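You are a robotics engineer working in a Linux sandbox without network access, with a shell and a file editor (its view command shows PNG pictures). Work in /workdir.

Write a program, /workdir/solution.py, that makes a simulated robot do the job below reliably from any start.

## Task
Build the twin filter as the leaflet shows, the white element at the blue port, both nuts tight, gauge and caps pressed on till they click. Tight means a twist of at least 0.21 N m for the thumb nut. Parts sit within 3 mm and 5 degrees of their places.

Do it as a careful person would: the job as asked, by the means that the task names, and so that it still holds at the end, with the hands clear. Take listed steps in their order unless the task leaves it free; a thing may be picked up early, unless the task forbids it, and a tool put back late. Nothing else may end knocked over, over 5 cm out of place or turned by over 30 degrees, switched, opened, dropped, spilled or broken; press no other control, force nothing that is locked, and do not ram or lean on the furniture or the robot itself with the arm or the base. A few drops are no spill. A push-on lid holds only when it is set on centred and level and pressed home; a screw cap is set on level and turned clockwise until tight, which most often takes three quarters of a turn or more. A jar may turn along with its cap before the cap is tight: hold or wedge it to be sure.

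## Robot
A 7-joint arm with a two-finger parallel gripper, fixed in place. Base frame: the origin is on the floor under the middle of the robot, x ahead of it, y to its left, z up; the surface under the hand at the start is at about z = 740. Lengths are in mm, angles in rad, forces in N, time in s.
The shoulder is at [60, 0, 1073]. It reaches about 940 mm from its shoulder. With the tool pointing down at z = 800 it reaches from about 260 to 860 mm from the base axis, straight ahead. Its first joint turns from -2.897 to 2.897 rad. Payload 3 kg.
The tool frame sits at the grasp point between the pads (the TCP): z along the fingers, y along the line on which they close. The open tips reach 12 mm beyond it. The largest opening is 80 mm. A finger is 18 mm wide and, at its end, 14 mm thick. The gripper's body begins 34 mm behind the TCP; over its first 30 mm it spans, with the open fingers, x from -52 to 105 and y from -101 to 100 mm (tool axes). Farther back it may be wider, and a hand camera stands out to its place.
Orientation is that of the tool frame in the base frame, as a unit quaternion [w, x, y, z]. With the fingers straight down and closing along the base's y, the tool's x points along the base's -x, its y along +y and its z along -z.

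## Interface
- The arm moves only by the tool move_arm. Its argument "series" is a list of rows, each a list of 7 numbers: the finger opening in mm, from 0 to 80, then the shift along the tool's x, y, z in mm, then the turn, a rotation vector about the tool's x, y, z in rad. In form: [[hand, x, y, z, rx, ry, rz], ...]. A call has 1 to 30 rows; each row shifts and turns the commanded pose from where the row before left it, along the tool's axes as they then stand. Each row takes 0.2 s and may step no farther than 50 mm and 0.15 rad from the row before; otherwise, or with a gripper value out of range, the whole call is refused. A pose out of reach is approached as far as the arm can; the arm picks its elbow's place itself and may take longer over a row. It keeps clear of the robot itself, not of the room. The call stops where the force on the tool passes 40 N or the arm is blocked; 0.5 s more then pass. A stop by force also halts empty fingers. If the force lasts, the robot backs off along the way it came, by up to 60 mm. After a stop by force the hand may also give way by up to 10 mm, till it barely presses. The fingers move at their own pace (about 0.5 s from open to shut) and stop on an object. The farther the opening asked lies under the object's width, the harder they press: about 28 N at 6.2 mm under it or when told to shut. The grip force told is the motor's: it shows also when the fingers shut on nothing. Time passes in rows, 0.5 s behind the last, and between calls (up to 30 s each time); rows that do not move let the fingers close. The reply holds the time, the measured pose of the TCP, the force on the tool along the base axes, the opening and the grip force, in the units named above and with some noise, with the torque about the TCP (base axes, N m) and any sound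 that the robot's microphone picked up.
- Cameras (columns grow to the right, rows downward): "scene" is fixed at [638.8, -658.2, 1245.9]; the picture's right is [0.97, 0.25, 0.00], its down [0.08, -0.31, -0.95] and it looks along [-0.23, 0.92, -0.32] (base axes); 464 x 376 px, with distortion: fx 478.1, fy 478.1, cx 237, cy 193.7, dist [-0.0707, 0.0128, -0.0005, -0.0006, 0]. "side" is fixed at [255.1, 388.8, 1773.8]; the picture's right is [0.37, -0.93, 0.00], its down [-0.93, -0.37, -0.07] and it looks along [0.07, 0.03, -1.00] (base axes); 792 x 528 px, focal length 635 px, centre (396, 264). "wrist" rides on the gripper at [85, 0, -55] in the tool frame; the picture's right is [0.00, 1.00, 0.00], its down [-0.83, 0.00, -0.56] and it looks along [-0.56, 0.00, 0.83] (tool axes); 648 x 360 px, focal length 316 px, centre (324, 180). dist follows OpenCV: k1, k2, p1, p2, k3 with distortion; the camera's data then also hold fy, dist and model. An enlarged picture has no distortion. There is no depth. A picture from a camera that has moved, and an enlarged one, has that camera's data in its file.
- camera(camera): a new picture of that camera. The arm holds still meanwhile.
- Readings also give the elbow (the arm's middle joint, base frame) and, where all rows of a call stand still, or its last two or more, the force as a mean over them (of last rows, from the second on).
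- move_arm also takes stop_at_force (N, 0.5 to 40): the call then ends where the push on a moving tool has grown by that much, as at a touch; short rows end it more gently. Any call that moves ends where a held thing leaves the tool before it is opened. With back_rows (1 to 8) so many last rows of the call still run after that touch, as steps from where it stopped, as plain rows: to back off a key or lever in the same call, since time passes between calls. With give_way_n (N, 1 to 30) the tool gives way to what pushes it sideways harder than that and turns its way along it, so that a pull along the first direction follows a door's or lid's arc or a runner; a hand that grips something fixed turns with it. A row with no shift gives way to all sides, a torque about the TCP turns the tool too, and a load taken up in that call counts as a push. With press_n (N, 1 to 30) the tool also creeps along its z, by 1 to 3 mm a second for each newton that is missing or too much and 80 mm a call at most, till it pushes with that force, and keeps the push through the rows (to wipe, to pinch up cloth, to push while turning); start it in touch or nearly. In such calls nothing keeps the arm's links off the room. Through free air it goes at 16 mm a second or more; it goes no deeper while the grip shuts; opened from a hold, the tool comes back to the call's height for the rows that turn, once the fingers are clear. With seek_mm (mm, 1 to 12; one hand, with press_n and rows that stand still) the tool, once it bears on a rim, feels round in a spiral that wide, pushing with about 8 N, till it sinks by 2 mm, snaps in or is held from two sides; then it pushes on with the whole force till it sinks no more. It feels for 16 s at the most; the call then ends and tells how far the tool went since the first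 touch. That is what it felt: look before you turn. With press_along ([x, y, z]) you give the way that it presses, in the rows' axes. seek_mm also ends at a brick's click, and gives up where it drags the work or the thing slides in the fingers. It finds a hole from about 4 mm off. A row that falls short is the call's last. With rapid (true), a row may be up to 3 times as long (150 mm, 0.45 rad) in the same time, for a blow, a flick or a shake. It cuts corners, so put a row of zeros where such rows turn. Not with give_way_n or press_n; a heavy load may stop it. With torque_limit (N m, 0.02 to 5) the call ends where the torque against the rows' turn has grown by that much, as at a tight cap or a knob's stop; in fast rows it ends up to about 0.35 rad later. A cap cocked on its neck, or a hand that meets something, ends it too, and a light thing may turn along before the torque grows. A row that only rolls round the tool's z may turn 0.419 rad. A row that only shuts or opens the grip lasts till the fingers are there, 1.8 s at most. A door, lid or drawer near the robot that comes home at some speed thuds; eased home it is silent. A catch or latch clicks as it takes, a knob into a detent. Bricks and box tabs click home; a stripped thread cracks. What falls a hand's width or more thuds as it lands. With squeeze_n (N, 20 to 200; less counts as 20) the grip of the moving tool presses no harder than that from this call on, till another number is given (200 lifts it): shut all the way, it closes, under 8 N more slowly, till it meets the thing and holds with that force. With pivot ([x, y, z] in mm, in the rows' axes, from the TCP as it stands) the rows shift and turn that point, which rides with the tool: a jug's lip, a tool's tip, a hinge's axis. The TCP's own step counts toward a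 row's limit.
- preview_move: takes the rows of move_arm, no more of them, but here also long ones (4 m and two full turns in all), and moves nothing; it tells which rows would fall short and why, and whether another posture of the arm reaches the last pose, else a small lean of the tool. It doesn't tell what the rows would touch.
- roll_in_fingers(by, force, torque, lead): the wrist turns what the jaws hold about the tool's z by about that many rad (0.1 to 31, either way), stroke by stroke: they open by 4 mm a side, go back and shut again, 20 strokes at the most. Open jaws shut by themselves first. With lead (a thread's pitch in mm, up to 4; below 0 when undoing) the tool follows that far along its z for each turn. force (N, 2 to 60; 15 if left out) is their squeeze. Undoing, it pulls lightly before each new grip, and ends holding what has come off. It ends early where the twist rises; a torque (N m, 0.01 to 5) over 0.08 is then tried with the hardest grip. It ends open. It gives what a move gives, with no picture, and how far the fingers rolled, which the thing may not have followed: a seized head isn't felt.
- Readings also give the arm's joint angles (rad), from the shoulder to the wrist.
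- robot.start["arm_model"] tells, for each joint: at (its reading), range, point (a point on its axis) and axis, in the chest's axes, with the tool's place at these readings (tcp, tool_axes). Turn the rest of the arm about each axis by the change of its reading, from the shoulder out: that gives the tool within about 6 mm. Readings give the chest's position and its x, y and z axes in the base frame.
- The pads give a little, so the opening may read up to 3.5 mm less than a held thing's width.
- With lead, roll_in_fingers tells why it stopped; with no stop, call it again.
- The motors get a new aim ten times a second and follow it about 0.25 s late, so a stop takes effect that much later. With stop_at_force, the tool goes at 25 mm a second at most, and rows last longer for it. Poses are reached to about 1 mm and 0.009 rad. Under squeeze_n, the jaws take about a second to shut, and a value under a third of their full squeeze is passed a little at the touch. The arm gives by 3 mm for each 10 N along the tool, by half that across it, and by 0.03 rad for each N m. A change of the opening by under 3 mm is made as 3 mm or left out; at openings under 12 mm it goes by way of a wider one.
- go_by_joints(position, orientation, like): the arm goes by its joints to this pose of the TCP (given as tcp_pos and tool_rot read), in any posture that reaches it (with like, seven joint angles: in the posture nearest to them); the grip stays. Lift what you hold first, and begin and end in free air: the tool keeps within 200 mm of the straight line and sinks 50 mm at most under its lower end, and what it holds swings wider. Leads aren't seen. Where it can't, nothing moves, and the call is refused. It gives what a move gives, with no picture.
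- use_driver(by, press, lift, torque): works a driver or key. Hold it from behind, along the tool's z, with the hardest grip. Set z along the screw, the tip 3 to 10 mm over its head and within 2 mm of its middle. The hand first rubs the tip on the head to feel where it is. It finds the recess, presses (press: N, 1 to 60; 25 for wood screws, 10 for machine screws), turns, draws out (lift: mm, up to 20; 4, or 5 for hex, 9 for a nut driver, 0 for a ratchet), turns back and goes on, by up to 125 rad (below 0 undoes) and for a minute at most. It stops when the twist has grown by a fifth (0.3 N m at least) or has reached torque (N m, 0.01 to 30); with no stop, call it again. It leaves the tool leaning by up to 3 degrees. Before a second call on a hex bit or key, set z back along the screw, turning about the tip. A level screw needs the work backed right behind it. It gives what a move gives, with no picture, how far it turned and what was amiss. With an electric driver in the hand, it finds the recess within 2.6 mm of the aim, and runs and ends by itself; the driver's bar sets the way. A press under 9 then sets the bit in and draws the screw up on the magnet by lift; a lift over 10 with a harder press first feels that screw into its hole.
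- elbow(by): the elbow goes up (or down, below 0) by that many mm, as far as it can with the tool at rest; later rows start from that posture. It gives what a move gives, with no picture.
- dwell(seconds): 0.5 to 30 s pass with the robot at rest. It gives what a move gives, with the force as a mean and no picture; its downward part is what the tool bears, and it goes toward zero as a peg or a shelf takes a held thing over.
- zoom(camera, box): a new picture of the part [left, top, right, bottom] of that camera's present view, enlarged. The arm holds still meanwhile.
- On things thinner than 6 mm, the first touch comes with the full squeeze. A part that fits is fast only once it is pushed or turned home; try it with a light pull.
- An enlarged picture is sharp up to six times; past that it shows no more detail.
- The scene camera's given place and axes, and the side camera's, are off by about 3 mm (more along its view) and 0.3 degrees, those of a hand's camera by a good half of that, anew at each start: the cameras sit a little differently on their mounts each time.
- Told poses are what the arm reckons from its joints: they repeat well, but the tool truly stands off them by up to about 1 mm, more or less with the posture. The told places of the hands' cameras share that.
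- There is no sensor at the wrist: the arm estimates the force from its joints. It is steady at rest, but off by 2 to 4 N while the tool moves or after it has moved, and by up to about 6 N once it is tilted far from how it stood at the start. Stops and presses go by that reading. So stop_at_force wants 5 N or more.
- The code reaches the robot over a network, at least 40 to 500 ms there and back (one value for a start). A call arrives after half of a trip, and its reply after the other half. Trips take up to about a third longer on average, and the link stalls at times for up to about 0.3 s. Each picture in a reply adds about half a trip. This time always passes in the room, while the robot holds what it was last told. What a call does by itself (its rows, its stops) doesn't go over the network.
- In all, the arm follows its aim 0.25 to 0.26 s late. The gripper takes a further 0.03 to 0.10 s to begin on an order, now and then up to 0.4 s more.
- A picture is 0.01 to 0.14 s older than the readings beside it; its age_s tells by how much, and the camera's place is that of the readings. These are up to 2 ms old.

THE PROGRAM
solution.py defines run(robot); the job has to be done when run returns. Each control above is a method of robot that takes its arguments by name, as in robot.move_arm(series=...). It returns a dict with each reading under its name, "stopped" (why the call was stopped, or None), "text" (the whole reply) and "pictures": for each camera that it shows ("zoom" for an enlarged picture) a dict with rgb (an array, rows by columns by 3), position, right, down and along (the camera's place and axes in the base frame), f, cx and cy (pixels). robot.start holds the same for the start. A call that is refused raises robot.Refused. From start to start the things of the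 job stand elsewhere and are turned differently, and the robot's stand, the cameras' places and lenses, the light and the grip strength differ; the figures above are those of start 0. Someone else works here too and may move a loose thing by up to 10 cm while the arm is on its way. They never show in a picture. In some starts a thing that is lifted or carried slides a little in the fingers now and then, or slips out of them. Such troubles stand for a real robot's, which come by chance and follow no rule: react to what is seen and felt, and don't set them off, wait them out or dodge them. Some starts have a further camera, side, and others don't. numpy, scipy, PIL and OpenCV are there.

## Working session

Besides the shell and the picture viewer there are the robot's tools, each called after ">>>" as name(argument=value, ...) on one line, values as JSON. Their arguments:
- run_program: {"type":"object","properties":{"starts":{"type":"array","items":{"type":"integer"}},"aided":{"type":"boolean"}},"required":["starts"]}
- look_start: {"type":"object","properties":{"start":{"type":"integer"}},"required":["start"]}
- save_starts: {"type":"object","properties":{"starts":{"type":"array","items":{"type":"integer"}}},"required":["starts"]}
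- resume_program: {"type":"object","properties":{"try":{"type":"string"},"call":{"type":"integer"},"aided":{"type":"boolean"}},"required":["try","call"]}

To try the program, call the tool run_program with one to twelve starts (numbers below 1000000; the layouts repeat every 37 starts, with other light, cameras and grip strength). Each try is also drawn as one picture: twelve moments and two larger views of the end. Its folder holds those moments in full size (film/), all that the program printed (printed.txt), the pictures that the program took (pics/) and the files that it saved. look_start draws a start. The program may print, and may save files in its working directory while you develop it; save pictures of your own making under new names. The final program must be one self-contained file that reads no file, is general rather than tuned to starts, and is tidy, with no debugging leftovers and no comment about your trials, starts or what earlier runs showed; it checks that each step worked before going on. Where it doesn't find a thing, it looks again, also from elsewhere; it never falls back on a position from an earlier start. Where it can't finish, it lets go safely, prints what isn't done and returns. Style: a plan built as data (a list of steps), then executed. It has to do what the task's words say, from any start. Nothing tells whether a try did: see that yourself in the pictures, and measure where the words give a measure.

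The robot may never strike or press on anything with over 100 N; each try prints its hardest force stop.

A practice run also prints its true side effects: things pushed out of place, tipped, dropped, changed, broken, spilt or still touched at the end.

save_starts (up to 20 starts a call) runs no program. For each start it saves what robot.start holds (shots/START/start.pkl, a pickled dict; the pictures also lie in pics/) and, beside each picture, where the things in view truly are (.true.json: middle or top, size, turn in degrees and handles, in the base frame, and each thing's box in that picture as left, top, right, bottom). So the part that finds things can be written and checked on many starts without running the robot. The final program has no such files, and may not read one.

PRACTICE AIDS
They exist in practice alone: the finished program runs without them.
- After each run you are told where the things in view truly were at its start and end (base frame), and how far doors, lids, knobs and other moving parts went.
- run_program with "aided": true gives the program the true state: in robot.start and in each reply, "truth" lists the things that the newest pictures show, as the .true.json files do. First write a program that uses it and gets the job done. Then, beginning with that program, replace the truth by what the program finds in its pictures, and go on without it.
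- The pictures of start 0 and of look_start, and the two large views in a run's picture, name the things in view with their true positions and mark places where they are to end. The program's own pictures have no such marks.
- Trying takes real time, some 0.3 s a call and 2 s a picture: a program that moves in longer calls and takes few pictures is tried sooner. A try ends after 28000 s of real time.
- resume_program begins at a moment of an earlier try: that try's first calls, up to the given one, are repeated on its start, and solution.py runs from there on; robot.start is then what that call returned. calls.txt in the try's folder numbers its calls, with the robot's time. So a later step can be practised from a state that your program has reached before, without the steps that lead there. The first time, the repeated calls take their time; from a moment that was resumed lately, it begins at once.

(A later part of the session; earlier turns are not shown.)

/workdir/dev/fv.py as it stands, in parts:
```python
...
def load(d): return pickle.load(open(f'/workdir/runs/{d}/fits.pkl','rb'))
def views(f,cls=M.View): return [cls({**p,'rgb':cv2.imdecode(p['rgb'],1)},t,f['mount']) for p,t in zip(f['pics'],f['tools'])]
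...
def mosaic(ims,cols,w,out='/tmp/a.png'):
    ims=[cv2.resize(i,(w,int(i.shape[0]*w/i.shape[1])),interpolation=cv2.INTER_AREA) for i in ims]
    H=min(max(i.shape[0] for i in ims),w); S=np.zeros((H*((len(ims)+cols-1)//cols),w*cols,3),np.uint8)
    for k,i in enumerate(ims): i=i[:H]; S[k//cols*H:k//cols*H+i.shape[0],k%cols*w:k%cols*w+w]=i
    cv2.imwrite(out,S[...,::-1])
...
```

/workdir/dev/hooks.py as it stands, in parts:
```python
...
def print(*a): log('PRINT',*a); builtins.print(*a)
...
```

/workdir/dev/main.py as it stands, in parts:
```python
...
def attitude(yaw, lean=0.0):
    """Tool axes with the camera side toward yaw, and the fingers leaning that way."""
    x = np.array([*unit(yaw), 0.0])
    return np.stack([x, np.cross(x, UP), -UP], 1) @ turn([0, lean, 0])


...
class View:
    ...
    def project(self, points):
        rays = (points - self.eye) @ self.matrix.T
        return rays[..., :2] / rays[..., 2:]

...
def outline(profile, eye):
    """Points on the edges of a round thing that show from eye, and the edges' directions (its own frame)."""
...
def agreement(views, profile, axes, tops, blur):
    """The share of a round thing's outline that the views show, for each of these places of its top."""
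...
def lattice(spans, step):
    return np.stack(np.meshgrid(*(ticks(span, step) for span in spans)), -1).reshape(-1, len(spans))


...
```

```bash
cd /workdir/dev; sed -n 820,1200p main.py
```

```text
        found, _, share = fit([view], circles, point, (span, span, 0, 0))
        return found if share > least else None

    # -------------------------------------------------------------- making room

    def posts(self, *but):
        """What stands on the bench, as upright cylinders (x, y, radius, top)."""
        posts = [(*part.middle[:2], part.kind.radius + 1.5 + part.kind.height / 2 * np.sin(part.tilt),
                  part.top[2] + part.kind.drop(np.pi - part.tilt)) for part in self.loose if part not in but]
        posts += [(*self.tip(site)[:2], site.radius, site.top) for site in SITES if site not in but]
        posts += [(*self.tip(step.site)[:2], step.kind.radius, step.top) for step in self.done]
        posts += [(*on_manifold(self.manifold, (x, y)), 20, PLATE_TOP)
                  for x in np.linspace(-128, 128, 12) for y in (-32, 0, 32)]
        return np.array(posts)

    def gaps(self, at, axes, hand, posts):
        """What the hand has to spare in a pose: to each post, to the scenery and in its reach."""
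        points = at + hand @ axes.T
        aside = np.linalg.norm(points[:, None, :2] - posts[:, :2], axis=2) - posts[:, 2]
        above = points[:, None, 2] - posts[:, 3]
        gaps = np.where((aside > 0) & (above > 0), np.hypot(aside, above), np.maximum(aside, above))
        heights = self.chart.read(self.chart.heights, points)
        over = (points[:, 2] - heights) * np.where(heights > BENCH, 0.5, 4.0)
        return [*gaps.min(0), over.min(), self.arm.reach_to_spare(at, axes)]

    def best_attitude(self, poses_for, opening, attitudes, posts):
        """The attitude with most room in all the poses that poses_for gives for it, and that room."""
        arm, hand = self.arm, hand_points(opening)
        place = poses_for(attitudes[0])[0][0]
        posts = posts[(np.linalg.norm(posts[:, :2] - place[:2], axis=1) < 240) | (posts[:, 3] > PLATE_TOP)]
        now = arm.polar(arm.at, arm.axes)[3]
        options = []
        for axes in attitudes:
            poses = poses_for(axes)
            twists = [arm.polar(*pose)[3] for pose in poses]
            if arm.TWISTS[0] < min(twists) and max(twists) < arm.TWISTS[1]:
                gaps = np.min([self.gaps(*pose, hand, posts) for pose in poses], 0)
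                over_scenery = (self.chart.read(self.chart.heights, poses[0][0] + hand @ axes.T) > BENCH).mean()
                cost = (np.maximum(12 - gaps, 0) ** 2).sum() + 30 * over_scenery + abs(twists[0] - now)
                options.append((cost + 3 * self.setbacks * self.random.random(), gaps.min(), axes))
        _, room, axes = min(options, key=lambda option: option[0], default=(INF, -INF, attitudes[0]))
        return axes, room

    # -------------------------------------------------------------- taking a part

    @staticmethod
    def grasp_place(part, axes):
        kind = part.kind
        if not part.tilt:
            return part.top - axes @ [0, 26.8 * (kind is RING), -kind.grip]
        at = part.top + part.axes[:, 2] * min(10, kind.height / 3)
        return np.array([*at[:2], max(at[2], part.top[2] - kind.drop(part.tilt) + 16.5)])

    def plan_grasp(self, part, site=None):
        """The attitude in which to take a part, and a merit; a fallen part is taken so that it can be stood up."""
        def poses_for(axes):
            at = self.grasp_place(part, axes)
            last = (at + 125 * UP, axes) if part.tilt else self.look_pose(part.top, part.kind.radius, axes, LOOK)
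            return (at, axes), (np.array([*at[:2], max(at[2], 860)]), axes), last
        if not part.tilt:
            choices = [all_round(lean) for lean in (0.0, 0.35, 0.55, 0.75)]
            if part.heading is not None:
                choices.insert(0, [attitude(part.heading + side) for side in (np.pi / 2, -np.pi / 2)])
        elif part.heading is None:
            choices = [all_round(lean) for lean in (-0.5, -0.3, 0.0, 0.4, 0.75)]
        else:
            choices = [[attitude(part.heading, -0.5 * share), attitude(part.heading + np.pi, 0.8 * share)]
                       for share in (1, 0.6, 0, -0.6)]
        plans = []
        for rank, attitudes in enumerate(choices):
            axes, room = self.best_attitude(poses_for, part.kind.width + 12, attitudes, self.posts(part, site))
            plans.append((axes, min(room, 14) - 8 * rank if room > 1 else room - 100))
            if room > 3:
                break
        return max(plans, key=lambda plan: plan[1])

    def close_in(self, part, axes):
        """Comes down over an upright part, measuring its place on the way."""
        arm, kind = self.arm, part.kind
        arm.travel(*self.look_pose(part.top, kind.radius, axes, LOOK))
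        top = self.find(kind.circles, part.top, 8)
        if top is None:
            raise Setback(f"the {kind.name} isn't where it was")
        part.top = top
        at = self.grasp_place(part, axes)
        arm.go((np.array([*at[:2], LOOK]), axes), (np.array([*at[:2], top[2] + 26]), axes), stride=35)
        again = self.find(kind.circles, top, 4, 0.3)
        if again is None or np.linalg.norm(again - top) > 3:
            raise Setback(f"the {kind.name} has moved")

    def grasp(self, part, axes):
        arm, kind = self.arm, part.kind
        arm.unwind()
        arm.opening = kind.width + 12
        if part.tilt:
            arm.travel(self.grasp_place(part, axes) + 70 * UP, axes)
        else:
            self.close_in(part, axes)
        at = self.grasp_place(part, axes)
        if kind is RING:
            arm.go((at + 9 * UP, axes), stride=15)
            arm.move((at, axes), stride=1.5, stop_at_force=5)
        elif not arm.move((at + 10 * UP, axes), (at, axes), stride=12, stop_at_force=12):
            raise Setback(f"the fingers met something over the {kind.name}")
        arm.hold(0)
        self.loose = [other for other in self.loose if np.linalg.norm(other.middle - part.middle) > 1]
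        if not self.holds(kind):
            raise Setback(f"the fingers didn't close on the {kind.name}")
        top, (yaw, lean) = (part.top - arm.at) @ arm.axes, yaw_and_lean(arm.axes)
        top[1] = 26.8 * (kind is RING)
        forward = part.heading is None or np.cos(yaw - part.heading) > 0
        self.held = Hold(kind, top, lean + (part.tilt if forward else -part.tilt))
        if not part.tilt:
            self.held.seen = self.see_held(3)

    def holds(self, kind):
        return 1.5 < self.arm.gap < 7 if kind is RING else -3.8 < self.arm.gap - kind.width < 1.5

    def see_held(self, span):
        """The held part's top (tool frame) and lean as the camera sees them, and the share seen."""
        arm, held = self.arm, self.held
        axes, top = arm.axes @ turn([0, -held.lean, 0]), arm.at + arm.axes @ held.top
        view = arm.zoom(top + axes[:, 2] * held.kind.height / 3, held.kind.radius + held.kind.height / 4 + 10)
        spans = (span, 2.4, span, span) if held.kind is RING else (0, 0.8, span, span)
        top, tilt, share = fit([view], held.kind.profile, top, spans, axes)
        return (top - arm.at) @ arm.axes, held.lean - tilt, share

    def check_held(self):
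        """Makes sure that the part is still held, and allows for any slide in the fingers."""
        held = self.held
        if not self.holds(held.kind):
            raise Setback(f"the {held.kind.name} slipped out")
        if held.seen:
            top, lean, share = self.see_held(8)
            slide, tilt = top - held.seen[0], lean - held.seen[1]
            if share > 0.6 * held.seen[2] and (np.linalg.norm(slide) > 1.5 or abs(tilt) > 0.08):
                held.top, held.lean, held.seen = held.top + slide, held.lean + tilt, (top, lean, share)

    def let_go(self):
        self.arm.hold(self.held.kind.width + 9)
        self.held = None

    def depths(self, lean):
        """How far the held part and the hand reach under the TCP at a lean of the hand."""
        held, axes = self.held, attitude(0, lean)
        return (held.kind.drop(held.lean - lean) - (axes @ held.top)[2],
                -(hand_points(held.kind.width) @ axes[2]).min())

    def carry_height(self, lean):
        leans = np.linspace(yaw_and_lean(self.arm.axes)[1], lean, 5)
        return CLEAR + max(max(self.depths(one)) for one in leans)

    def free_spots(self):
        """Free spots on the bench that the hand reaches well, the best first."""
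        arm = self.arm
        spots = np.array([arm.pose(bearing, radius, BENCH, 0, 0)[0]
                          for bearing in np.arange(-2.0, 2.0, 0.04) for radius in range(440, 700, 20)])
        free = np.minimum(self.chart.read(self.chart.free, spots), 90)
        for post in self.posts():
            free = np.minimum(free, np.linalg.norm(spots[:, :2] - post[:2], axis=1) - post[2])
        merit = free - 0.05 * np.linalg.norm(spots - arm.at, axis=1) + 4 * self.setbacks * self.random.random(len(free))
        for _ in range(6):
            spot = spots[merit.argmax()]
            merit[np.linalg.norm(spots - spot, axis=1) < 50] = -INF
            yield spot

    def set_aside(self):
        """Stands the held part on a free spot, as upright as the bench lets the hand turn."""
        arm, held, kind = self.arm, self.held, self.held.kind
        lean = next((one for one in np.linspace(np.clip(held.lean, -0.8, 1.2), 0, 40)
                     if np.diff(self.depths(one))[0] < 2), 0.0)
        part_depth, hand_depth = self.depths(lean)
        plans = []
        for spot in self.free_spots():
            at = spot + max(part_depth, hand_depth + 2.5) * UP
            axes, room = self.best_attitude(lambda axes: [(at, axes), (at + 130 * UP, axes)], kind.width + 9,
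                                            all_round(lean), self.posts())
            plans.append((room, at, axes))
            if room > 6:
                break
        _, at, axes = max(plans, key=lambda plan: plan[0])
        arm.travel(at + 75 * UP, axes, self.carry_height(lean), CARRY_STRIDE)
        lowest = np.array([*at[:2], BENCH + max(part_depth - 4, hand_depth + 2.5)])
        if not arm.move((at + 12 * UP, axes), stride=8, stop_at_force=12) and not arm.near(at, 25):
            raise Setback(f"something is in the way of the {kind.name}")
        arm.move((lowest, axes), stride=2, stop_at_force=6)
        top = arm.at + arm.axes @ held.top
        self.let_go()
        arm.rise(LOOK)
        if held.seen:
            self.loose.append(Part(kind, np.array([*top[:2], BENCH + kind.height])))
        elif not self.examine(kind, at):
            raise Setback(f"the {kind.name} didn't stay where it was put")

    def take(self, kind):
        """Takes a part with the hand upright; one that can't be had so is first stood up or brought nearer."""
        for _ in range(6):
            parts = [part for part in self.loose if part.kind is kind]
            parts = [part for part in parts if part.tilt] or parts
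            parts += [part.reversed() for part in parts if part.tilt and kind.reversible]
            if not parts:
                raise Setback(f"no {kind.name} was found")
            part, axes, merit = max(((part, *self.plan_grasp(part)) for part in parts), key=lambda plan: plan[2])
            if merit < -106:
                break
            self.grasp(part, axes)
            if abs(self.held.lean) < 0.1:
                return
            self.set_aside()
        raise Setback(f"the {kind.name} can't be taken where it is")

    # -------------------------------------------------------------- fitting a part

    def aim(self, step, lean, top):
        """Carries the held part over its site; gives the site's place as seen there and the hand's yaw."""
        arm, held, site = self.arm, self.held, step.site
        z = self.carry_height(lean)
        below = [(done.kind.circles, done.top) for done in self.done if done.site is site and done.kind is not RING]
        circles, height = below[-1] if below else site.foot
        mark = np.array([*self.tip(site)[:2], height])

        def poses_for(axes):
            at = np.array([*mark[:2], top]) - axes @ held.top
            return (at, axes), self.look_pose(mark, max(circles)[0], axes, z)
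        axes, _ = self.best_attitude(poses_for, held.kind.width + 9, all_round(lean), self.posts(site))
        arm.travel(*poses_for(axes)[1], z, CARRY_STRIDE)
        self.at_site = True
        self.check_held()
        seen = self.find(circles, mark, 6, 0.28)
        if seen is None:
            raise Setback(f"the {site.name} isn't where it was")
        tip = self.find(site.tip, np.array([*seen[:2], site.top]), 2) if below else None
        tip = seen if tip is None else tip
        self.manifold[:2] += (tip - mark)[:2] / 2
        return (seen if step.kind in (WHITE_ELEMENT, BLACK_ELEMENT) else tip)[:2], yaw_and_lean(axes)[0]

    def bring(self, step):
        """Takes the step's part and holds it just over its site, or takes hold of it there."""
        arm = self.arm
        top = self.on_site(step) if self.at_site else None
        if top is not None:
            part = Part(step.kind, top)
            self.grasp(part, self.plan_grasp(part, step.site)[0])
            return
        self.take(step.kind)
        place, yaw = self.aim(step, self.held.lean, step.top)
        axes = attitude(yaw, self.held.lean)
        at = np.array([*place, step.site.top + step.kind.height + 7]) - axes @ self.held.top
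        arm.go((np.array([*at[:2], arm.at[2]]), axes), (at, axes), stride=25)

    def sink(self, step, top, slack):
        """Lowers the held part till its top is at this height, feeling for the way if need be."""
        arm, held = self.arm, self.held

        def short():
            return (arm.at + arm.axes @ held.top)[2] - top
        arm.move((arm.at - max(0, short() + 3) * UP, arm.aimed), stride=8, stop_at_force=9)
        for _ in range(3):
            if not self.holds(held.kind):
                raise Setback(f"the {held.kind.name} slipped out")
            if short() < slack:
                return
            arm.press(12, 4, seek_mm=3)
        if short() > slack:
            raise Setback(f"the {held.kind.name} doesn't go onto the {step.site.name}")

    def on_site(self, step):
        """The top of the step's part if that is seen on its site, from two places."""
        arm, kind = self.arm, step.kind
        top = np.array([*self.tip(step.site)[:2], step.top + 4])
        axes = attitude(yaw_and_lean(arm.axes)[0])
        arm.rise(LOOK + 20)
        views = []
        for at in (np.array([*top[:2], LOOK + 20]), self.look_pose(top, kind.radius, axes, LOOK + 20)[0]):
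            arm.travel(at, axes, LOOK + 20)
            views.append(arm.zoom(top, kind.radius + 12))
        seen, _, share = fit(views, kind.circles, top, (3, 3, 9, 0))
        return seen if share > 0.3 else None

    def check_home(self, step):
        top = self.on_site(step)
        if top is None or abs(top[2] - step.top) > (4.5 if step.kind is RING else 2.8):
            raise Setback(f"the {step.kind.name} isn't home")

    def hook_on(self, step):
        """Takes a ring down the stud aslant, hooks its low side round the boss and lets it swing home."""
        arm = self.arm
        if self.at_site and self.on_site(step) is not None:
            return
        self.take(RING)
        tilt = RING_LEAN - self.held.lean
        top = PLATE_TOP + 8.5 + 27 * np.sin(tilt)
        place, yaw = self.aim(step, RING_LEAN, top)
        axes = attitude(yaw, RING_LEAN)
        middle = self.held.top + [0, 0, 2]
        hooked = np.array([*(place - (BOSS_RADIUS + 2 - 27 * np.cos(tilt)) * unit(yaw)), top - 2]) - axes @ middle
        wide = hooked - [*(2 * unit(yaw)), 0]
        arm.go((np.array([*wide[:2], arm.at[2]]), axes), (wide + 95 * UP, axes), stride=25)
        if not arm.move((wide + 85 * UP, axes), (wide, axes), (hooked, axes), stride=8, stop_at_force=9):
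            raise Setback("the ring doesn't go down the stud")
        self.let_go()

    def slide_on(self, step):
        self.bring(step)
        self.sink(step, step.top, 1.8)
        self.let_go()

    def screw_on(self, step):
        arm = self.arm
        self.bring(step)
        self.sink(step, step.top + 8, 1.8)
        for _ in range(6):
            arm.roll(31, NUT_PITCH, torque=NUT_TORQUE)
            if arm.stopped:
                break
        tight = "torque" in str(arm.stopped)
        self.let_go()
        if not tight:
            raise Setback("the thumb nut doesn't get tight")

    def press_on(self, step):
        arm = self.arm
        self.bring(step)
        arm.sounds = ""
        self.sink(step, step.top, 6)
        for force in (25, 30):
            arm.press(force, 8)
            if arm.sounds:
                break
        clicked = bool(arm.sounds)
        self.let_go()
        if not clicked:
            raise Setback(f"the {step.kind.name} didn't click")

    # -------------------------------------------------------------- running the plan

    def free_hand(self):
        """Puts down what is still held, and lifts the hand clear."""
        arm = self.arm
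        if self.held and self.holds(self.held.kind):
            self.at_site = False
            self.set_aside()
        self.held = None
        arm.hold(min(80, arm.gap + 8))
        arm.rise(CRUISE)

    def perform(self, step):
        """Does a step and checks it; after a setback it takes stock and tries again."""
        self.at_site = False
        for self.setbacks in range(TRIES):
            try:
                if self.setbacks:
                    self.free_hand()
                    self.at_site = self.at_site and self.on_site(step) is not None
                if not self.at_site and (self.setbacks or self.clutter is None):
                    self.survey()
                getattr(self, step.action)(step)
                self.check_home(step)
                self.done.append(step)
                return True
            except Setback as setback:
                print(f"Setback: {setback}.")
        return False


def run(robot):
    job = Job(robot)
    for step in PLAN:
        if not job.perform(step):
            break
    try:
        job.free_hand()
    except Setback as setback:
        print(f"Setback: {setback}.")
    for step in PLAN[len(job.done):]:
        print(f"Not done: the {step.kind.name} on the {step.site.name}.")
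```

```bash
cd /workdir/dev; cat hooks.py t_topple.py ed.py fv.py ev.py; ls /workdir /workdir/runs
```

```text
# ---- dev hooks
import builtins, pickle, traceback, functools, time as _time
np.set_printoptions(precision=2,suppress=True,linewidth=220)
_log=open('log.txt','w'); _S=dict(q=None,truth=[],t=0,fits=[],job=None,n=0)
def log(*a): builtins.print(f"{_S['t']:6.1f}",*a,file=_log,flush=True)
def print(*a): log('PRINT',*a); builtins.print(*a)
_NAMES={'white element':'white filter element','black element':'black filter element','tube':'polished tube','lid':'tube lid','gauge':'pressure gauge','blue cap':'blue port cap','red cap':'red port cap'}
class _Robot:
    def __init__(s,r): s.r=r; s.start=r.start; s.Refused=r.Refused
    def __getattr__(s,k):
        f=getattr(s.r,k)
        def g(**kw):
            r=f(**kw); _S['t']=r.get('t',_S['t']); _S['n']+=1
            if r.get('truth'): _S['truth']=r['truth']
            if k not in('zoom','camera'):
                opt={a:b for a,b in kw.items() if a not in('series','press_along','position','orientation','like')}
                if k=='go_by_joints': opt=dict(q0=_S['q'],q=r['joint angles'])
                if opt or r['stopped'] or r.get('heard') or 'series' in kw and not np.any(np.array(kw['series'])[:,1:]):
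                    ex={a:r[a] for a in('heard','fingers rolled','strokes') if a in r}
                    log('   #%d'%_S['n'],k[:4],opt or '',np.array(r['tcp_pos']),'F',r['wrist_force'],'gap',r['finger_gap'],(r['stopped'] or '')[:50],ex or '')
                _S['q']=r['joint angles']
                for a in r:
                    if a.startswith('out of reach'): log('   SHORT #%d'%_S['n'],r[a],r['joint angles'])
            return r
        return g
def _near(name,p):
    L=[t for t in _S['truth'] if t['name']==_NAMES.get(name,name)]
    if not L: return ''
    t=min(L,key=lambda t:np.linalg.norm(np.array(t['centre'])-p)); return f"truth d {np.array(t['centre'][:2])-p[:2]} z {t['foot_top_z']} tilt {t['tilt']}"
def _pics(views,ext='.jpg'): return dict(pics=[{**v.picture,'rgb':cv2.imencode(ext,v.picture['rgb'],[1,93] if ext=='.jpg' else [])[1]} for v in views],tools=[v.tool_axes for v in views],mount=_S['job'].arm.mount,t=_S['t'])
_fit=fit
def fit(views,circles,centre,spans,axes=attitude(0),lean=0.0):
    out=_fit(views,circles,centre,spans,axes,lean); fr=traceback.extract_stack()[-2].name
    if fr=='examine': _S['ex']=views; _S['exs'].append((round(-lean,1),round(float(out[2]),2))); return out
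    if fr in('<listcomp>','calibrate'): return out
    log('   fit',fr,circles[0],'d',(out[0]-centre)@axes if fr=='see_held' else out[0]-centre,'tilt %.3f share %.2f'%out[1:])
    if KEEP: _S['fits'].append(dict(who=fr,circles=circles,centre=centre,spans=spans,axes=axes,out=out,**_pics(views)))
    return out
def _wrap(name,after):
    f=getattr(Job,name)
    def g(s,*a,**k):
        _S['job']=s
        if name=='perform': log('STEP #%d'%_S['n'],a[0].kind.name,a[0].site.name,_S.get('q'))
        if name=='examine': _S['exs']=[]; _S['ex']=[]
        t0=_time.process_time(); r=f(s,*a,**k); after(s,r,_time.process_time()-t0,*a); return r
    setattr(Job,name,g)
def _examined(s,r,dt,kind,spot):
    best={}
    for t,v in _S['exs']: best[t]=max(best.get(t,0),v)
    log('  EXAMINE',kind.name,spot[:2].round(),best,'->',r and (r.middle.round(1),round(r.tilt,2),r.heading and round(r.heading,2)),_near(kind.name,r.middle if r else np.array([*spot[:2],750])),'cpu %.0f'%dt)
    _S['fits'].append(dict(who='examine',kind=kind.name,spot=spot,manifold=s.manifold.copy(),truth=[t for t in _S['truth'] if t['name']==_NAMES.get(kind.name,kind.name)],**_pics(_S['ex']),
        **(dict(circles=kind.profile,axes=r.axes,out=(r.top,0,max(best.values()))) if r else {})))
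def _held(s):
    top=s.arm.at+s.arm.axes@s.held.top; mid=top+(s.arm.axes@turn([0,-s.held.lean,0]))[:,2]*s.held.kind.height/2
    return s.held.top,'lean %.2f'%s.held.lean,'top z %.1f'%top[2],_near(s.held.kind.name,mid)
_wrap('perform',lambda s,r,dt,*a:None)
_wrap('examine',_examined)
_wrap('survey',lambda s,r,dt,*a:(log('survey cpu %.1f'%dt,len(s.loose),[k.name for k in s.missing()]),KEEP and _S['fits'].append(dict(who='survey',**_pics(s.chart.views,'.png')))))
_wrap('calibrate',lambda s,r,dt,*a:log('cal',a[0],'->',s.manifold,s.arm.mount*[1,1,1,1e3,1e3,1e3],_near('filter manifold',np.array([*s.manifold[:2],800]))))
_wrap('best_attitude',lambda s,r,dt,*a:log('  att r/twist/lean',s.arm.polar(*a[0](r[0])[0])[[1,3,4]],'room %.1f'%r[1]))
_wrap('grasp',lambda s,r,dt,*a:log('  grasped',*_held(s)))
_wrap('check_held',lambda s,r,dt,*a:log('  held',*_held(s)))
_wrap('on_site',lambda s,r,dt,*a:log('  SITE',a[0].kind.name,r is not None and round(r[2]-a[0].top,1),_near(a[0].kind.name,np.array([*s.tip(a[0].site)[:2],a[0].top]))))
_run=run; KEEP=True
def run(robot):
    try: _run(_Robot(robot))
    except Exception: log(traceback.format_exc()); builtins.print('CRASH',traceback.format_exc()[-300:])
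    finally: KEEP and pickle.dump(_S['fits'],open('fits.pkl','wb'))
def _topple(job,kind):
    arm=job.arm
    parts=[p for p in job.loose if p.kind is kind]; plans=[]
    for part in parts:
        def poses_for(axes):
            at=job.grasp_place(part,axes); return (at,axes),job.look_pose(part.top,kind.radius,axes,LOOK)
        for L in(-0.45,-0.3,0):
            axes,room=job.best_attitude(poses_for,kind.width+12,all_round(L),job.posts(part)); plans.append((min(room,3)-L,part,axes))
            if room>3: break
    _,part,axes=max(plans,key=lambda p:p[0]); job.grasp(part,axes)
    lean=min(1.15,job.held.lean+np.pi/2); pd,hd=job.depths(lean)
    spot=next(job.free_spots()); at=spot+(max(pd,hd+1)+2)*UP
    axes,room=job.best_attitude(lambda axes:[(at,axes)],kind.width+9,all_round(lean),job.posts())
    arm.travel(at+60*UP,axes,job.carry_height(lean),30); arm.go((at,axes),stride=10); job.let_go(); arm.rise(LOOK)
    log('TOPPLED',kind.name); return job.examine(kind,at)
def _run(robot):
    job=Job(robot); job.survey()
    x=int(round(job.manifold[0]))
    kinds=min({284:[CORE,NUT,BLACK_ELEMENT],358:[TUBE,LID,WHITE_ELEMENT],524:[GAUGE,BLUE_CAP],310:[RED_CAP,GAUGE,CORE]}.items(),key=lambda i:abs(i[0]-x))[1]
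    for kind in kinds:
        try:
            twins=[p for p in job.loose if p.kind is kind]
            part=_topple(job,kind)
            twins=[p for p in twins if p in job.loose]; job.loose=[p for p in job.loose if p not in twins]
            if part and part.tilt and not kind.reversible and part.heading is not None:
                log('FLIP'); p=part.reversed(); p.top=part.middle+(p.top-part.middle)
                axes,merit=job.plan_grasp(p); job.grasp(p,axes); job.set_aside()
            log('RECOVER'); job.take(kind); job.set_aside(); job.loose+=twins
        except Setback as e:
            print(kind.name,e)
            try: job.free_hand()
            except Setback as e: print(e)
s=open('/workdir/dev/main.py').read()
def rep(a,b):
    global s
    assert s.count(a)==1,(s.count(a),a); s=s.replace(a,b)
def between(a,b,new):
    global s
    assert s.count(a)==1,(s.count(a),a); i=s.index(a); j=s.index(b,i); s=s[:i]+new+s[j:]
def save(): open('/workdir/dev/main.py','w').write(s)
# view fits:  fv.py run_dir cols width idx...   (no idx: list)
import sys,pickle,cv2,numpy as np
sys.path.insert(0,'/workdir/dev')
import main as M
np.set_printoptions(precision=2,suppress=True,linewidth=200)
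def load(d): return pickle.load(open(f'/workdir/runs/{d}/fits.pkl','rb'))
def views(f,cls=M.View): return [cls({**p,'rgb':cv2.imdecode(p['rgb'],1)},t,f['mount']) for p,t in zip(f['pics'],f['tools'])]
def draw(f,v,out=None,label=''):
    im=v.picture['rgb'].copy()
    if 'circles' in f:
        c,tilt,share=out or f['out']; ax=f['axes']@M.turn([0,tilt,0])
        a=np.linspace(0,2*np.pi,40,endpoint=False)
        for r,d in f['circles']:
            P=c+np.c_[r*M.unit(a).T,np.full(40,d)]@ax.T
            for u in v.project(P): cv2.circle(im,(int(round(u[0])),int(round(u[1]))),2,(255,0,255),-1)
        label+=f" {f['who']} t{f['t']:.0f} {share:.2f}"
    cv2.putText(im,label,(4,26),0,0.9,(255,255,0),2)
    return im
def mosaic(ims,cols,w,out='/tmp/a.png'):
    ims=[cv2.resize(i,(w,int(i.shape[0]*w/i.shape[1])),interpolation=cv2.INTER_AREA) for i in ims]
    H=min(max(i.shape[0] for i in ims),w); S=np.zeros((H*((len(ims)+cols-1)//cols),w*cols,3),np.uint8)
    for k,i in enumerate(ims): i=i[:H]; S[k//cols*H:k//cols*H+i.shape[0],k%cols*w:k%cols*w+w]=i
    cv2.imwrite(out,S[...,::-1])
if __name__=='__main__':
    F=load(sys.argv[1])
    if len(sys.argv)==2:
        print(' | '.join(f"{i} {f['who'][:6]} {f.get('circles',[[0]])[0][0]} t{f.get('t',0):.0f}" for i,f in enumerate(F) if f['who'] not in('<listcomp>','calibrate')))
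    else:
        ims=[]
        for i in map(int,sys.argv[4:]):
            for v in views(F[i]): ims.append(draw(F[i],v,label=str(i)))
        mosaic(ims,int(sys.argv[2]),int(sys.argv[3]))
from fv import *
ims=[]
for d in sys.argv[3:]:
    for i,f in enumerate(load(d)):
        if f['who']=='examine':
            vs=views(f)
            for k in map(int,sys.argv[2]):
                if k<len(vs):
                    im=draw(f,vs[k],label=f"{d[-2:]}.{i} {f['kind'][:7]}"); h,w=im.shape[:2]; im=im[:,max(0,w//2-h*6//10):w//2+h*6//10].copy(); cv2.putText(im,f"{d[-1:]}.{i} {f['kind'][:7]}",(4,h-10),0,1.2,(255,255,0),2); ims.append(im)
mosaic(ims,6,int(sys.argv[1]))
/workdir:
dev
pics
runs
shots
solution.py
start0

/workdir/runs:
002_start0
003_start0
004_start0
005_start0
006_start0
006_start5
007_start0
008_start0
009_start0
009_start11
009_start13
009_start14
009_start17
009_start3
009_start4
009_start5
009_start8
009_start9
010_start0
011_start0
011_start5
012_start0
012_start2
012_start5
012_start8
013_start5
014_start11
014_start14
014_start3
014_start5
015_start0
015_start14
015_start3
015_start5
016_start1
016_start14
016_start5
016_start7
017_start0
017_start1
017_start5
017_start7
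```

```bash
cd /workdir/dev; for d in 0 1 5 7; do echo == $d; grep -E "EXAMINE|PRINT|TOPPLED|FLIP|RECOVER" ../runs/017_start$d/log.txt | cut -c1-220; done; cat prof.py | head -40
```

```text
== 0
  94.2 TOPPLED red cap
 108.7   EXAMINE red cap [675. 290.] {0.0: 0.21, 3.1: 0.2, 1.6: 0.5} -> (array([662.2, 306.4, 750.5]), 1.57, np.float64(5.5)) truth d [-0.22  0.61] z [739.0, 762.0] tilt 90 cpu 1
 108.7 FLIP
 148.1   EXAMINE red cap [675. 290.] {3.1: 0.67, 0.0: 0.48, 1.6: 0.25} -> (array([685.7, 277.6, 751. ]), 3.14, None) truth d [0.27 0.36] z [740.0, 762.0] tilt 180 cpu 1
 148.1 RECOVER
 187.5   EXAMINE red cap [686. 265.] {0.0: 0.2, 3.1: 0.18, 1.6: 0.54} -> (array([686.5, 260.1, 750.5]), 1.57, np.float64(2.4)) truth d [ 0.48 -0.13] z [737.0, 764.0] tilt 90 cpu 1
 229.9   EXAMINE red cap [686. 265.] {0.0: 0.77, 3.1: 0.42, 1.6: 0.23} -> (array([688.4, 260.6, 751. ]), 0.0, None) truth d [0.58 0.4 ] z [740.0, 762.0] tilt 0 cpu 1
 275.4 TOPPLED gauge
 288.8   EXAMINE gauge [610. 182.] {0.0: 0.1, 3.1: 0.07, 1.6: 0.17} -> None truth d [-19.46  14.55] z [726.0, 787.0] tilt 71 cpu 2
 288.8 RECOVER
 288.8 PRINT gauge no gauge was found
 312.9 TOPPLED support core
 326.8   EXAMINE support core [540. 138.] {0.0: 0.06, 1.6: 0.27} -> None truth d [ 23.57 -31.18] z [736.0, 762.0] tilt 90 cpu 2
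 326.8 RECOVER
 326.8 PRINT support core no support core was found
== 1
  83.8 TOPPLED support core
  97.8   EXAMINE support core [682. 152.] {0.0: 0.09, 1.6: 0.36} -> (array([675.8, 180.6, 750. ]), 1.57, np.float64(1.9)) truth d [-0.79  1.37] z [736.0, 762.0] tilt 90 cpu 2
  97.8 RECOVER
 134.0   EXAMINE support core [682. 152.] {0.0: 0.55, 1.6: 0.1} -> (array([681.4, 157.6, 767.5]), 0.0, None) truth d [-0.36  1.37] z [740.0, 795.0] tilt 180 cpu 2
 178.5 PRINT thumb nut the arm didn't get through (stopped in row 6: the force on the tool passed its limit at 40 N (the readings are from after the stop); the commanded pose is now the measured one)
 215.2 TOPPLED black element
 229.1   EXAMINE black element [-14. 676.] {0.0: 0.04, 1.6: 0.38} -> (array([ 11.5, 651.4, 761. ]), 1.57, np.float64(3.0)) truth d [-0.54  0.63] z [734.0, 788.0] tilt 90 cpu 1
 229.1 RECOVER
 266.6   EXAMINE black element [-14. 676.] {0.0: 0.6, 1.6: 0.1} -> (array([-13.4, 675.6, 767.5]), 0.0, None) truth d [-0.59  0.35] z [740.0, 795.0] tilt 0 cpu 1
 276.6 PRINT black element the arm didn't get through (stopped in row 4: the held thing left the tool; the commanded pose is now the measured one)
== 5
  85.2 TOPPLED gauge
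  99.3   EXAMINE gauge [ 613. -234.] {3.1: 0.1, 0.0: 0.1, 1.6: 0.26} -> None truth d [  2.26 -16.15] z [732.0, 785.0] tilt 90 cpu 2
  99.3 RECOVER
  99.3 PRINT gauge no gauge was found
 128.2 TOPPLED blue cap
 142.2   EXAMINE blue cap [606. 406.] {0.0: 0.1, 3.1: 0.08, 1.6: 0.14} -> None truth d [ 18.47 -40.89] z [740.0, 762.0] tilt 0 cpu 2
 142.2 RECOVER
 142.2 PRINT blue cap no blue cap was found
== 7
  91.8 TOPPLED tube
 106.9   EXAMINE tube [579. 149.] {0.0: 0.1, 1.6: 0.18} -> None truth d [-27.87  12.67] z [734.0, 802.0] tilt 90 cpu 1
 106.9 RECOVER
 106.9 PRINT tube no tube was found
 144.1 TOPPLED lid
 159.1   EXAMINE lid [636. 361.] {0.0: 0.09, 3.1: 0.09, 1.6: 0.29} -> (array([623.8, 366.4, 768. ]), 1.57, np.float64(5.5)) truth d [ 0.18 -0.42] z [727.0, 807.0] tilt 90 cpu 2
 159.1 FLIP
 203.2   EXAMINE lid [621. 384.] {3.1: 0.41, 0.0: 0.37, 1.6: 0.08} -> (array([625.9, 380.7, 748. ]), 3.14, None) truth d [ 0.07 -0.66] z [740.0, 756.0] tilt 180 cpu 2
 203.2 RECOVER
 243.5   EXAMINE lid [621. 384.] {0.0: 0.53, 3.1: 0.27, 1.6: 0.07} -> (array([611.3, 386.3, 748. ]), 0.0, None) truth d [ 0.67 -0.26] z [740.0, 756.0] tilt 0 cpu 2
 286.6 PRINT white element the arm didn't get through (stopped in row 4: the force on the tool passed its limit at 47 N (the readings are from after the stop); the commanded pose is now the measured one)
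 294.1 PRINT something is in the way of the white element
from fv import *
import glob,os
from scipy.ndimage import maximum_filter
runs=['015_start5','015_start14','015_start0','016_start1','016_start7','016_start14']
pairs={}
for d in runs:
    F=load(d)
    for a,b,c in zip(F,F[1:],F[2:]):
        if a['who']==b['who']=='find' and c['who']=='_see' and a['circles']==b['circles']:
            key=(round(a['circles'][0][0]),round(a['centre'][2]))
            if key==(28,810): key=(27,810)
            if key==(28,756): key=(27,756)
            pairs.setdefault(key,[]).append((a,b))
ang=np.linspace(0,2*np.pi,64,endpoint=False); U=M.unit(ang).T; T=np.c_[M.unit(ang+np.pi/2).T,np.zeros(64)]
def score(v,field,P):   # P (...,64,3)
    px=v.project(P); way=v.project(P+0.1*T)-px; dbl=2*np.arctan2(way[...,1],way[...,0])+np.pi
    s=cv2.remap(field,px.reshape(-1,64,2).astype(np.float32),None,cv2.INTER_LINEAR).reshape(px.shape)
    return (s[...,0]*np.cos(dbl)+s[...,1]*np.sin(dbl)).mean(-1)
for key,L in pairs.items():
    if key==(27,757): continue
    R=np.arange(3,key[0]+2.6,0.2); H=key[1]-740
    D=np.r_[np.arange(-1,4,0.4),np.arange(4,min(H+2,36),0.5)]
    tot=0
    for a,b in L[:6]:
        vs=views(a)+views(b); c,_,sh=M.fit(vs,a['circles'],a['out'][0],(2,2,0,0)); fs=[v.edges(c,0.2) for v in vs]
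        best=None
        for dx in (-.6,-.3,0,.3,.6):
          for dy in (-.6,-.3,0,.3,.6):
            P=np.zeros((len(R),14,64,3)); P[...,:2]=c[:2]+[dx,dy]+R[:,None,None,None]*U; P[...,2]=c[2]-D[None,:14,None]
            s=sum(score(v,f,P) for v,f in zip(vs,fs))/2
            q=np.sort(s.ravel())[-12:].mean()
            if best is None or q>best[0]: best=(q,dx,dy)
        P=np.zeros((len(R),len(D),64,3)); P[...,:2]=c[:2]+best[1:]+R[:,None,None,None]*U; P[...,2]=c[2]-D[None,:,None]
        tot=tot+sum(score(v,f,P) for v,f in zip(vs,fs))/2/len(L[:6])
    pk=np.argwhere((tot==maximum_filter(tot,5))&(tot>0.22)); pk=sorted(pk,key=lambda p:-tot[tuple(p)])[:9]
    print(key,len(L),[(round(R[i],1),round(D[j],1),round(float(tot[i,j]),2)) for i,j in pk])
```

```bash
cd /workdir/dev; python3 - <<'E'
from fv import *
for d in (0,1,5,7):
    for i,f in enumerate(load(f'017_start{d}')):
        if f['who']=='examine':
            print(d,i,f['kind'],f['spot'][:2].round(),len(f['pics']),f['pics'][0]['f'] if f['pics'] else None,[(t['centre'],t['tilt'],t.get('turn'),t['foot_top_z'],t.get('size')) for t in f['truth']])
f=[f for f in load('017_start5') if f['who']=='examine'][0]
print(f['truth'])
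E
```

```text
0 4 red cap [675. 290.] 4 892.9 [([662.0, 307.0, 751.0], 90, None, [739.0, 762.0], [21.0, 21.0, 22.0])]
0 5 red cap [675. 290.] 4 896.8 [([686.0, 278.0, 751.0], 180, None, [740.0, 762.0], [21.0, 21.0, 22.0])]
0 6 red cap [686. 265.] 4 899.2 [([687.0, 260.0, 751.0], 90, None, [737.0, 764.0], [21.0, 21.0, 22.0])]
0 7 red cap [686. 265.] 4 895.7 [([689.0, 261.0, 751.0], 0, None, [740.0, 762.0], [21.0, 21.0, 22.0])]
0 14 gauge [610. 182.] 4 769.2 [([591.0, 197.0, 757.0], 71, None, [726.0, 787.0], [38.0, 38.0, 33.0])]
0 18 support core [540. 138.] 4 670.9 [([216.0, 308.0, 767.0], 0, None, [740.0, 795.0], [20.0, 20.0, 55.0]), ([564.0, 107.0, 749.0], 90, None, [736.0, 762.0], [20.0, 20.0, 55.0])]
1 4 support core [682. 152.] 4 669.2 [([231.0, 659.0, 767.0], 0, None, [740.0, 795.0], [20.0, 20.0, 55.0]), ([675.0, 182.0, 749.0], 90, None, [736.0, 762.0], [20.0, 20.0, 55.0])]
1 5 support core [682. 152.] 4 673.2 [([231.0, 659.0, 767.0], 0, None, [740.0, 795.0], [20.0, 20.0, 55.0]), ([681.0, 159.0, 767.0], 180, None, [740.0, 795.0], [20.0, 20.0, 55.0])]
1 15 black element [-14. 676.] 4 673.6 [([11.0, 652.0, 761.0], 90, None, [734.0, 788.0], [42.0, 42.0, 55.0])]
1 16 black element [-14. 676.] 4 671.2 [([-14.0, 676.0, 767.0], 0, None, [740.0, 795.0], [42.0, 42.0, 55.0])]
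5 4 gauge [ 613. -234.] 4 768.4 [([615.0, -250.0, 759.0], 90, None, [732.0, 785.0], [38.0, 38.0, 33.0])]
5 8 blue cap [606. 406.] 4 894.9 [([624.0, 365.0, 751.0], 0, None, [740.0, 762.0], [21.0, 21.0, 22.0])]
7 4 tube [579. 149.] 4 600.2 [([167.0, 654.0, 775.0], 0, None, [740.0, 810.0], [56.0, 56.0, 70.0]), ([551.0, 162.0, 768.0], 90, None, [734.0, 802.0], [56.0, 56.0, 70.0])]
7 8 lid [636. 361.] 4 668.4 [([182.0, 373.0, 748.0], 0, None, [740.0, 756.0], [56.0, 56.0, 16.0]), ([624.0, 366.0, 767.0], 90, None, [727.0, 807.0], [56.0, 56.0, 16.0])]
7 9 lid [621. 384.] 4 664.6 [([182.0, 373.0, 748.0], 0, None, [740.0, 756.0], [56.0, 56.0, 16.0]), ([626.0, 380.0, 748.0], 180, None, [740.0, 756.0], [56.0, 56.0, 16.0])]
7 10 lid [621. 384.] 4 666.2 [([182.0, 373.0, 748.0], 0, None, [740.0, 756.0], [56.0, 56.0, 16.0]), ([612.0, 386.0, 748.0], 0, None, [740.0, 756.0], [56.0, 56.0, 16.0])]
[{'name': 'pressure gauge', 'centre': [615.0, -250.0, 759.0], 'size': [38.0, 38.0, 33.0], 'yaw': -13.0, 'tilt': 90, 'foot_top_z': [732.0, 785.0]}]
```

```bash
cd /workdir/dev; python3 - <<'E'
from fv import *
ims=[]
for d,i in ((5,4),(0,14),(7,4)):
    f=load(f'017_start{d}')[i]; c=np.array(f['truth'][-1]['centre'])
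    for v in views(f):
        u=v.project(c).astype(int); R=int(v.picture['f']*(45 if d==7 else 32)/np.linalg.norm(c-v.eye))
        im=cv2.copyMakeBorder(v.picture['rgb'],300,300,300,300,cv2.BORDER_CONSTANT)[u[1]+300-R:u[1]+300+R,u[0]+300-R:u[0]+300+R]
        ims.append(cv2.resize(im,(360,360),interpolation=cv2.INTER_CUBIC))
mosaic(ims,4,360)
E
```

```text
(no output)
```

View /tmp/a.png

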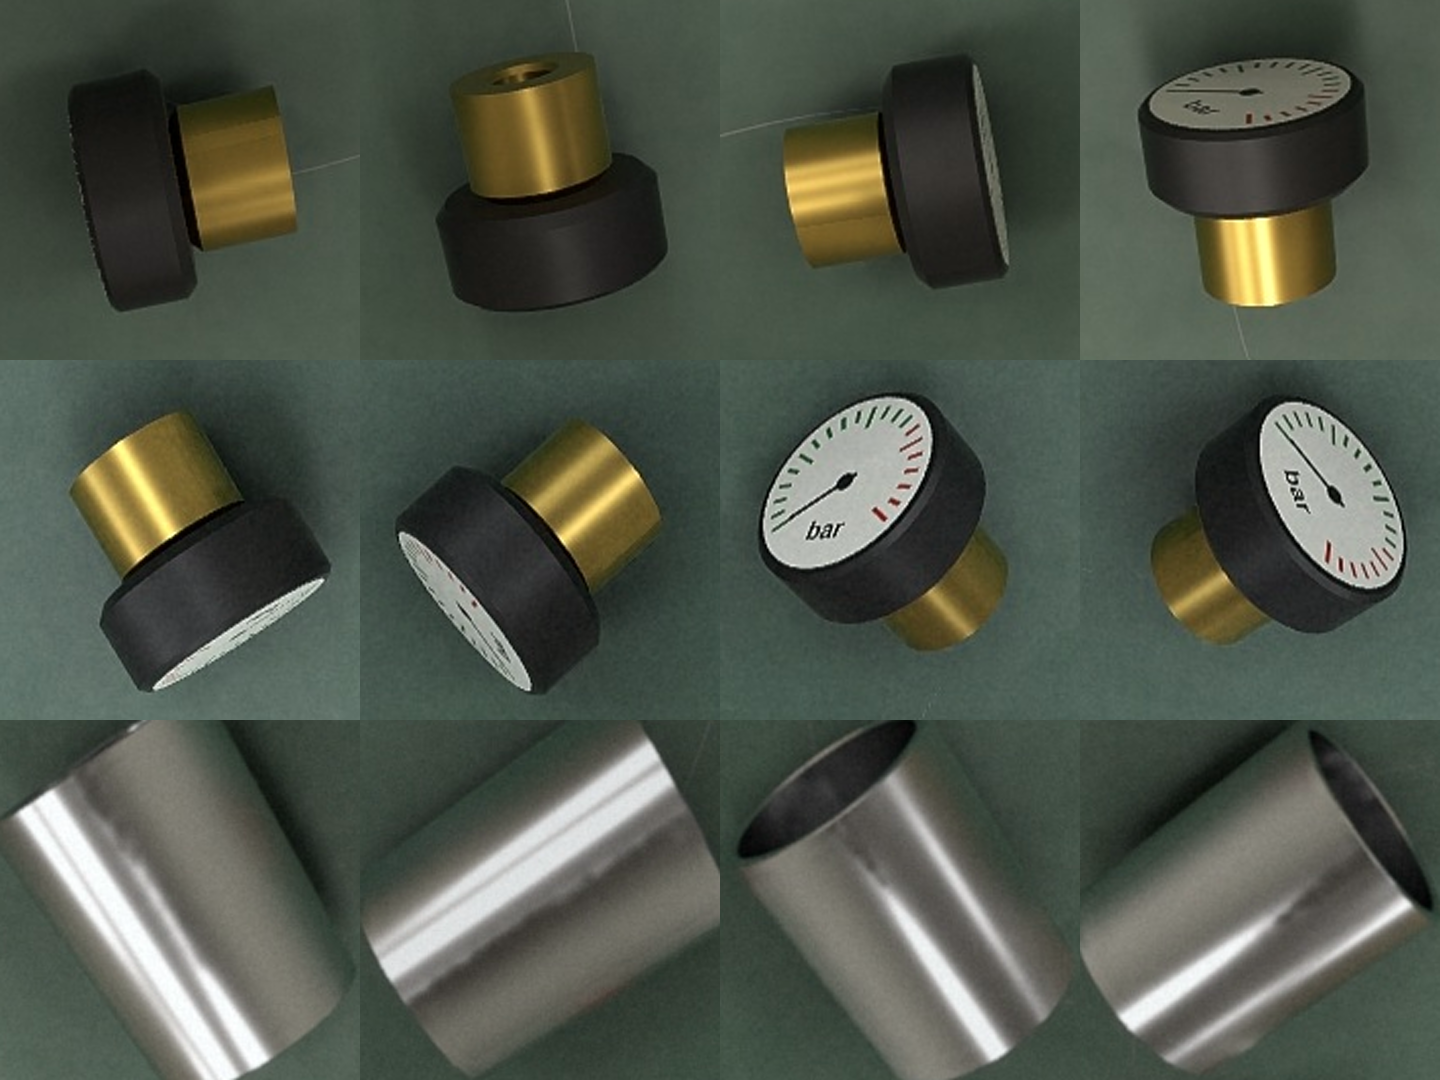

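```bash
cd /workdir/dev; python3 - <<'E'
from fv import *
from scipy.optimize import minimize
D=[]
for d,i,tilt in ((5,4,np.pi/2),(0,14,np.radians(71))):
    f=load(f'017_start{d}')[i]; c=np.array(f['truth'][-1]['centre']); vs=views(f)
    prof=((17,0),(19,1.5),(19,13),(12,17),(12,33),(5,33))
    best=(0,)
    for h in np.arange(0,2*np.pi,0.05):
        ax=M.attitude(h,-tilt); tops=c+M.lattice((2,2,2),1.0)-ax[:,2]*16.5
        s=M.agreement(vs,prof,ax,tops,1.0)
        if s.max()>best[0]: best=(s.max(),h,tops[s.argmax()])
    print(best); D.append((vs,tilt,best[1],best[2]))
def prof(p): return ((p[0],0),(19,p[1]),(19,p[2]),(p[3],p[4]),(p[5],p[6]),(p[5],33),(p[7],33))
p=np.array([17,1.5,13,17,14.5,12,17,5.]); 
poses=[np.array([*d[3],d[2],d[1]]) for d in D]
def sc(p,k,q): return M.agreement(D[k][0],prof(p),M.attitude(q[3],-q[4]),q[None,:3],0.4)[0]
rng=np.random.default_rng(0)
for it in range(2500):
    if it%2:
        k=rng.integers(2); q=poses[k]+rng.normal(size=5)*[.3,.3,.3,.01,.01]
        if sc(p,k,q)>sc(p,k,poses[k]): poses[k]=q
    else:
        n=p.copy(); n[rng.integers(8)]+=rng.normal()*.7
        if sum(sc(n,k,poses[k]) for k in (0,1))>sum(sc(p,k,poses[k]) for k in (0,1)): p=n
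print(np.array(prof(p)).round(1).tolist(),poses,[sc(p,k,poses[k]) for k in (0,1)])
ims=[]
for k in (0,1):
    q=poses[k]
    for v in D[k][0]:
        im=cv2.resize(v.picture['rgb'],None,fx=2,fy=2)
        ax=M.attitude(q[3],-q[4]); P,_=M.outline(prof(p),(v.eye-q[:3])@ax)
        for u in v.project(q[:3]+P@ax.T): cv2.circle(im,(int(u[0]*2+1),int(u[1]*2+1)),2,(255,0,255),-1)
        u=(v.project(q[:3]+ax[:,2]*16)*2).astype(int); R=200
        ims.append(cv2.copyMakeBorder(im,300,300,300,300,cv2.BORDER_CONSTANT)[u[1]+300-R:u[1]+300+R,u[0]+300-R:u[0]+300+R])
mosaic(ims,4,330)
E
```

```text
(np.float64(0.45027322655280616), np.float64(1.35), array([ 618.61, -234.9 ,  759.  ]))
(np.float64(0.43404305171091273), np.float64(5.7), array([605.02, 188.41, 763.37]))
[[16.7, 0.0], [19.0, 1.2], [19.0, 13.1], [16.7, 15.2], [11.9, 17.1], [11.9, 33.0], [11.9, 33.0]] [array([ 618.08, -234.58,  758.98,    1.36,    1.57]), array([604.49, 187.72, 763.02,   5.68,   1.23])] [np.float64(0.5916419628445815), np.float64(0.5707299666158847)]
```

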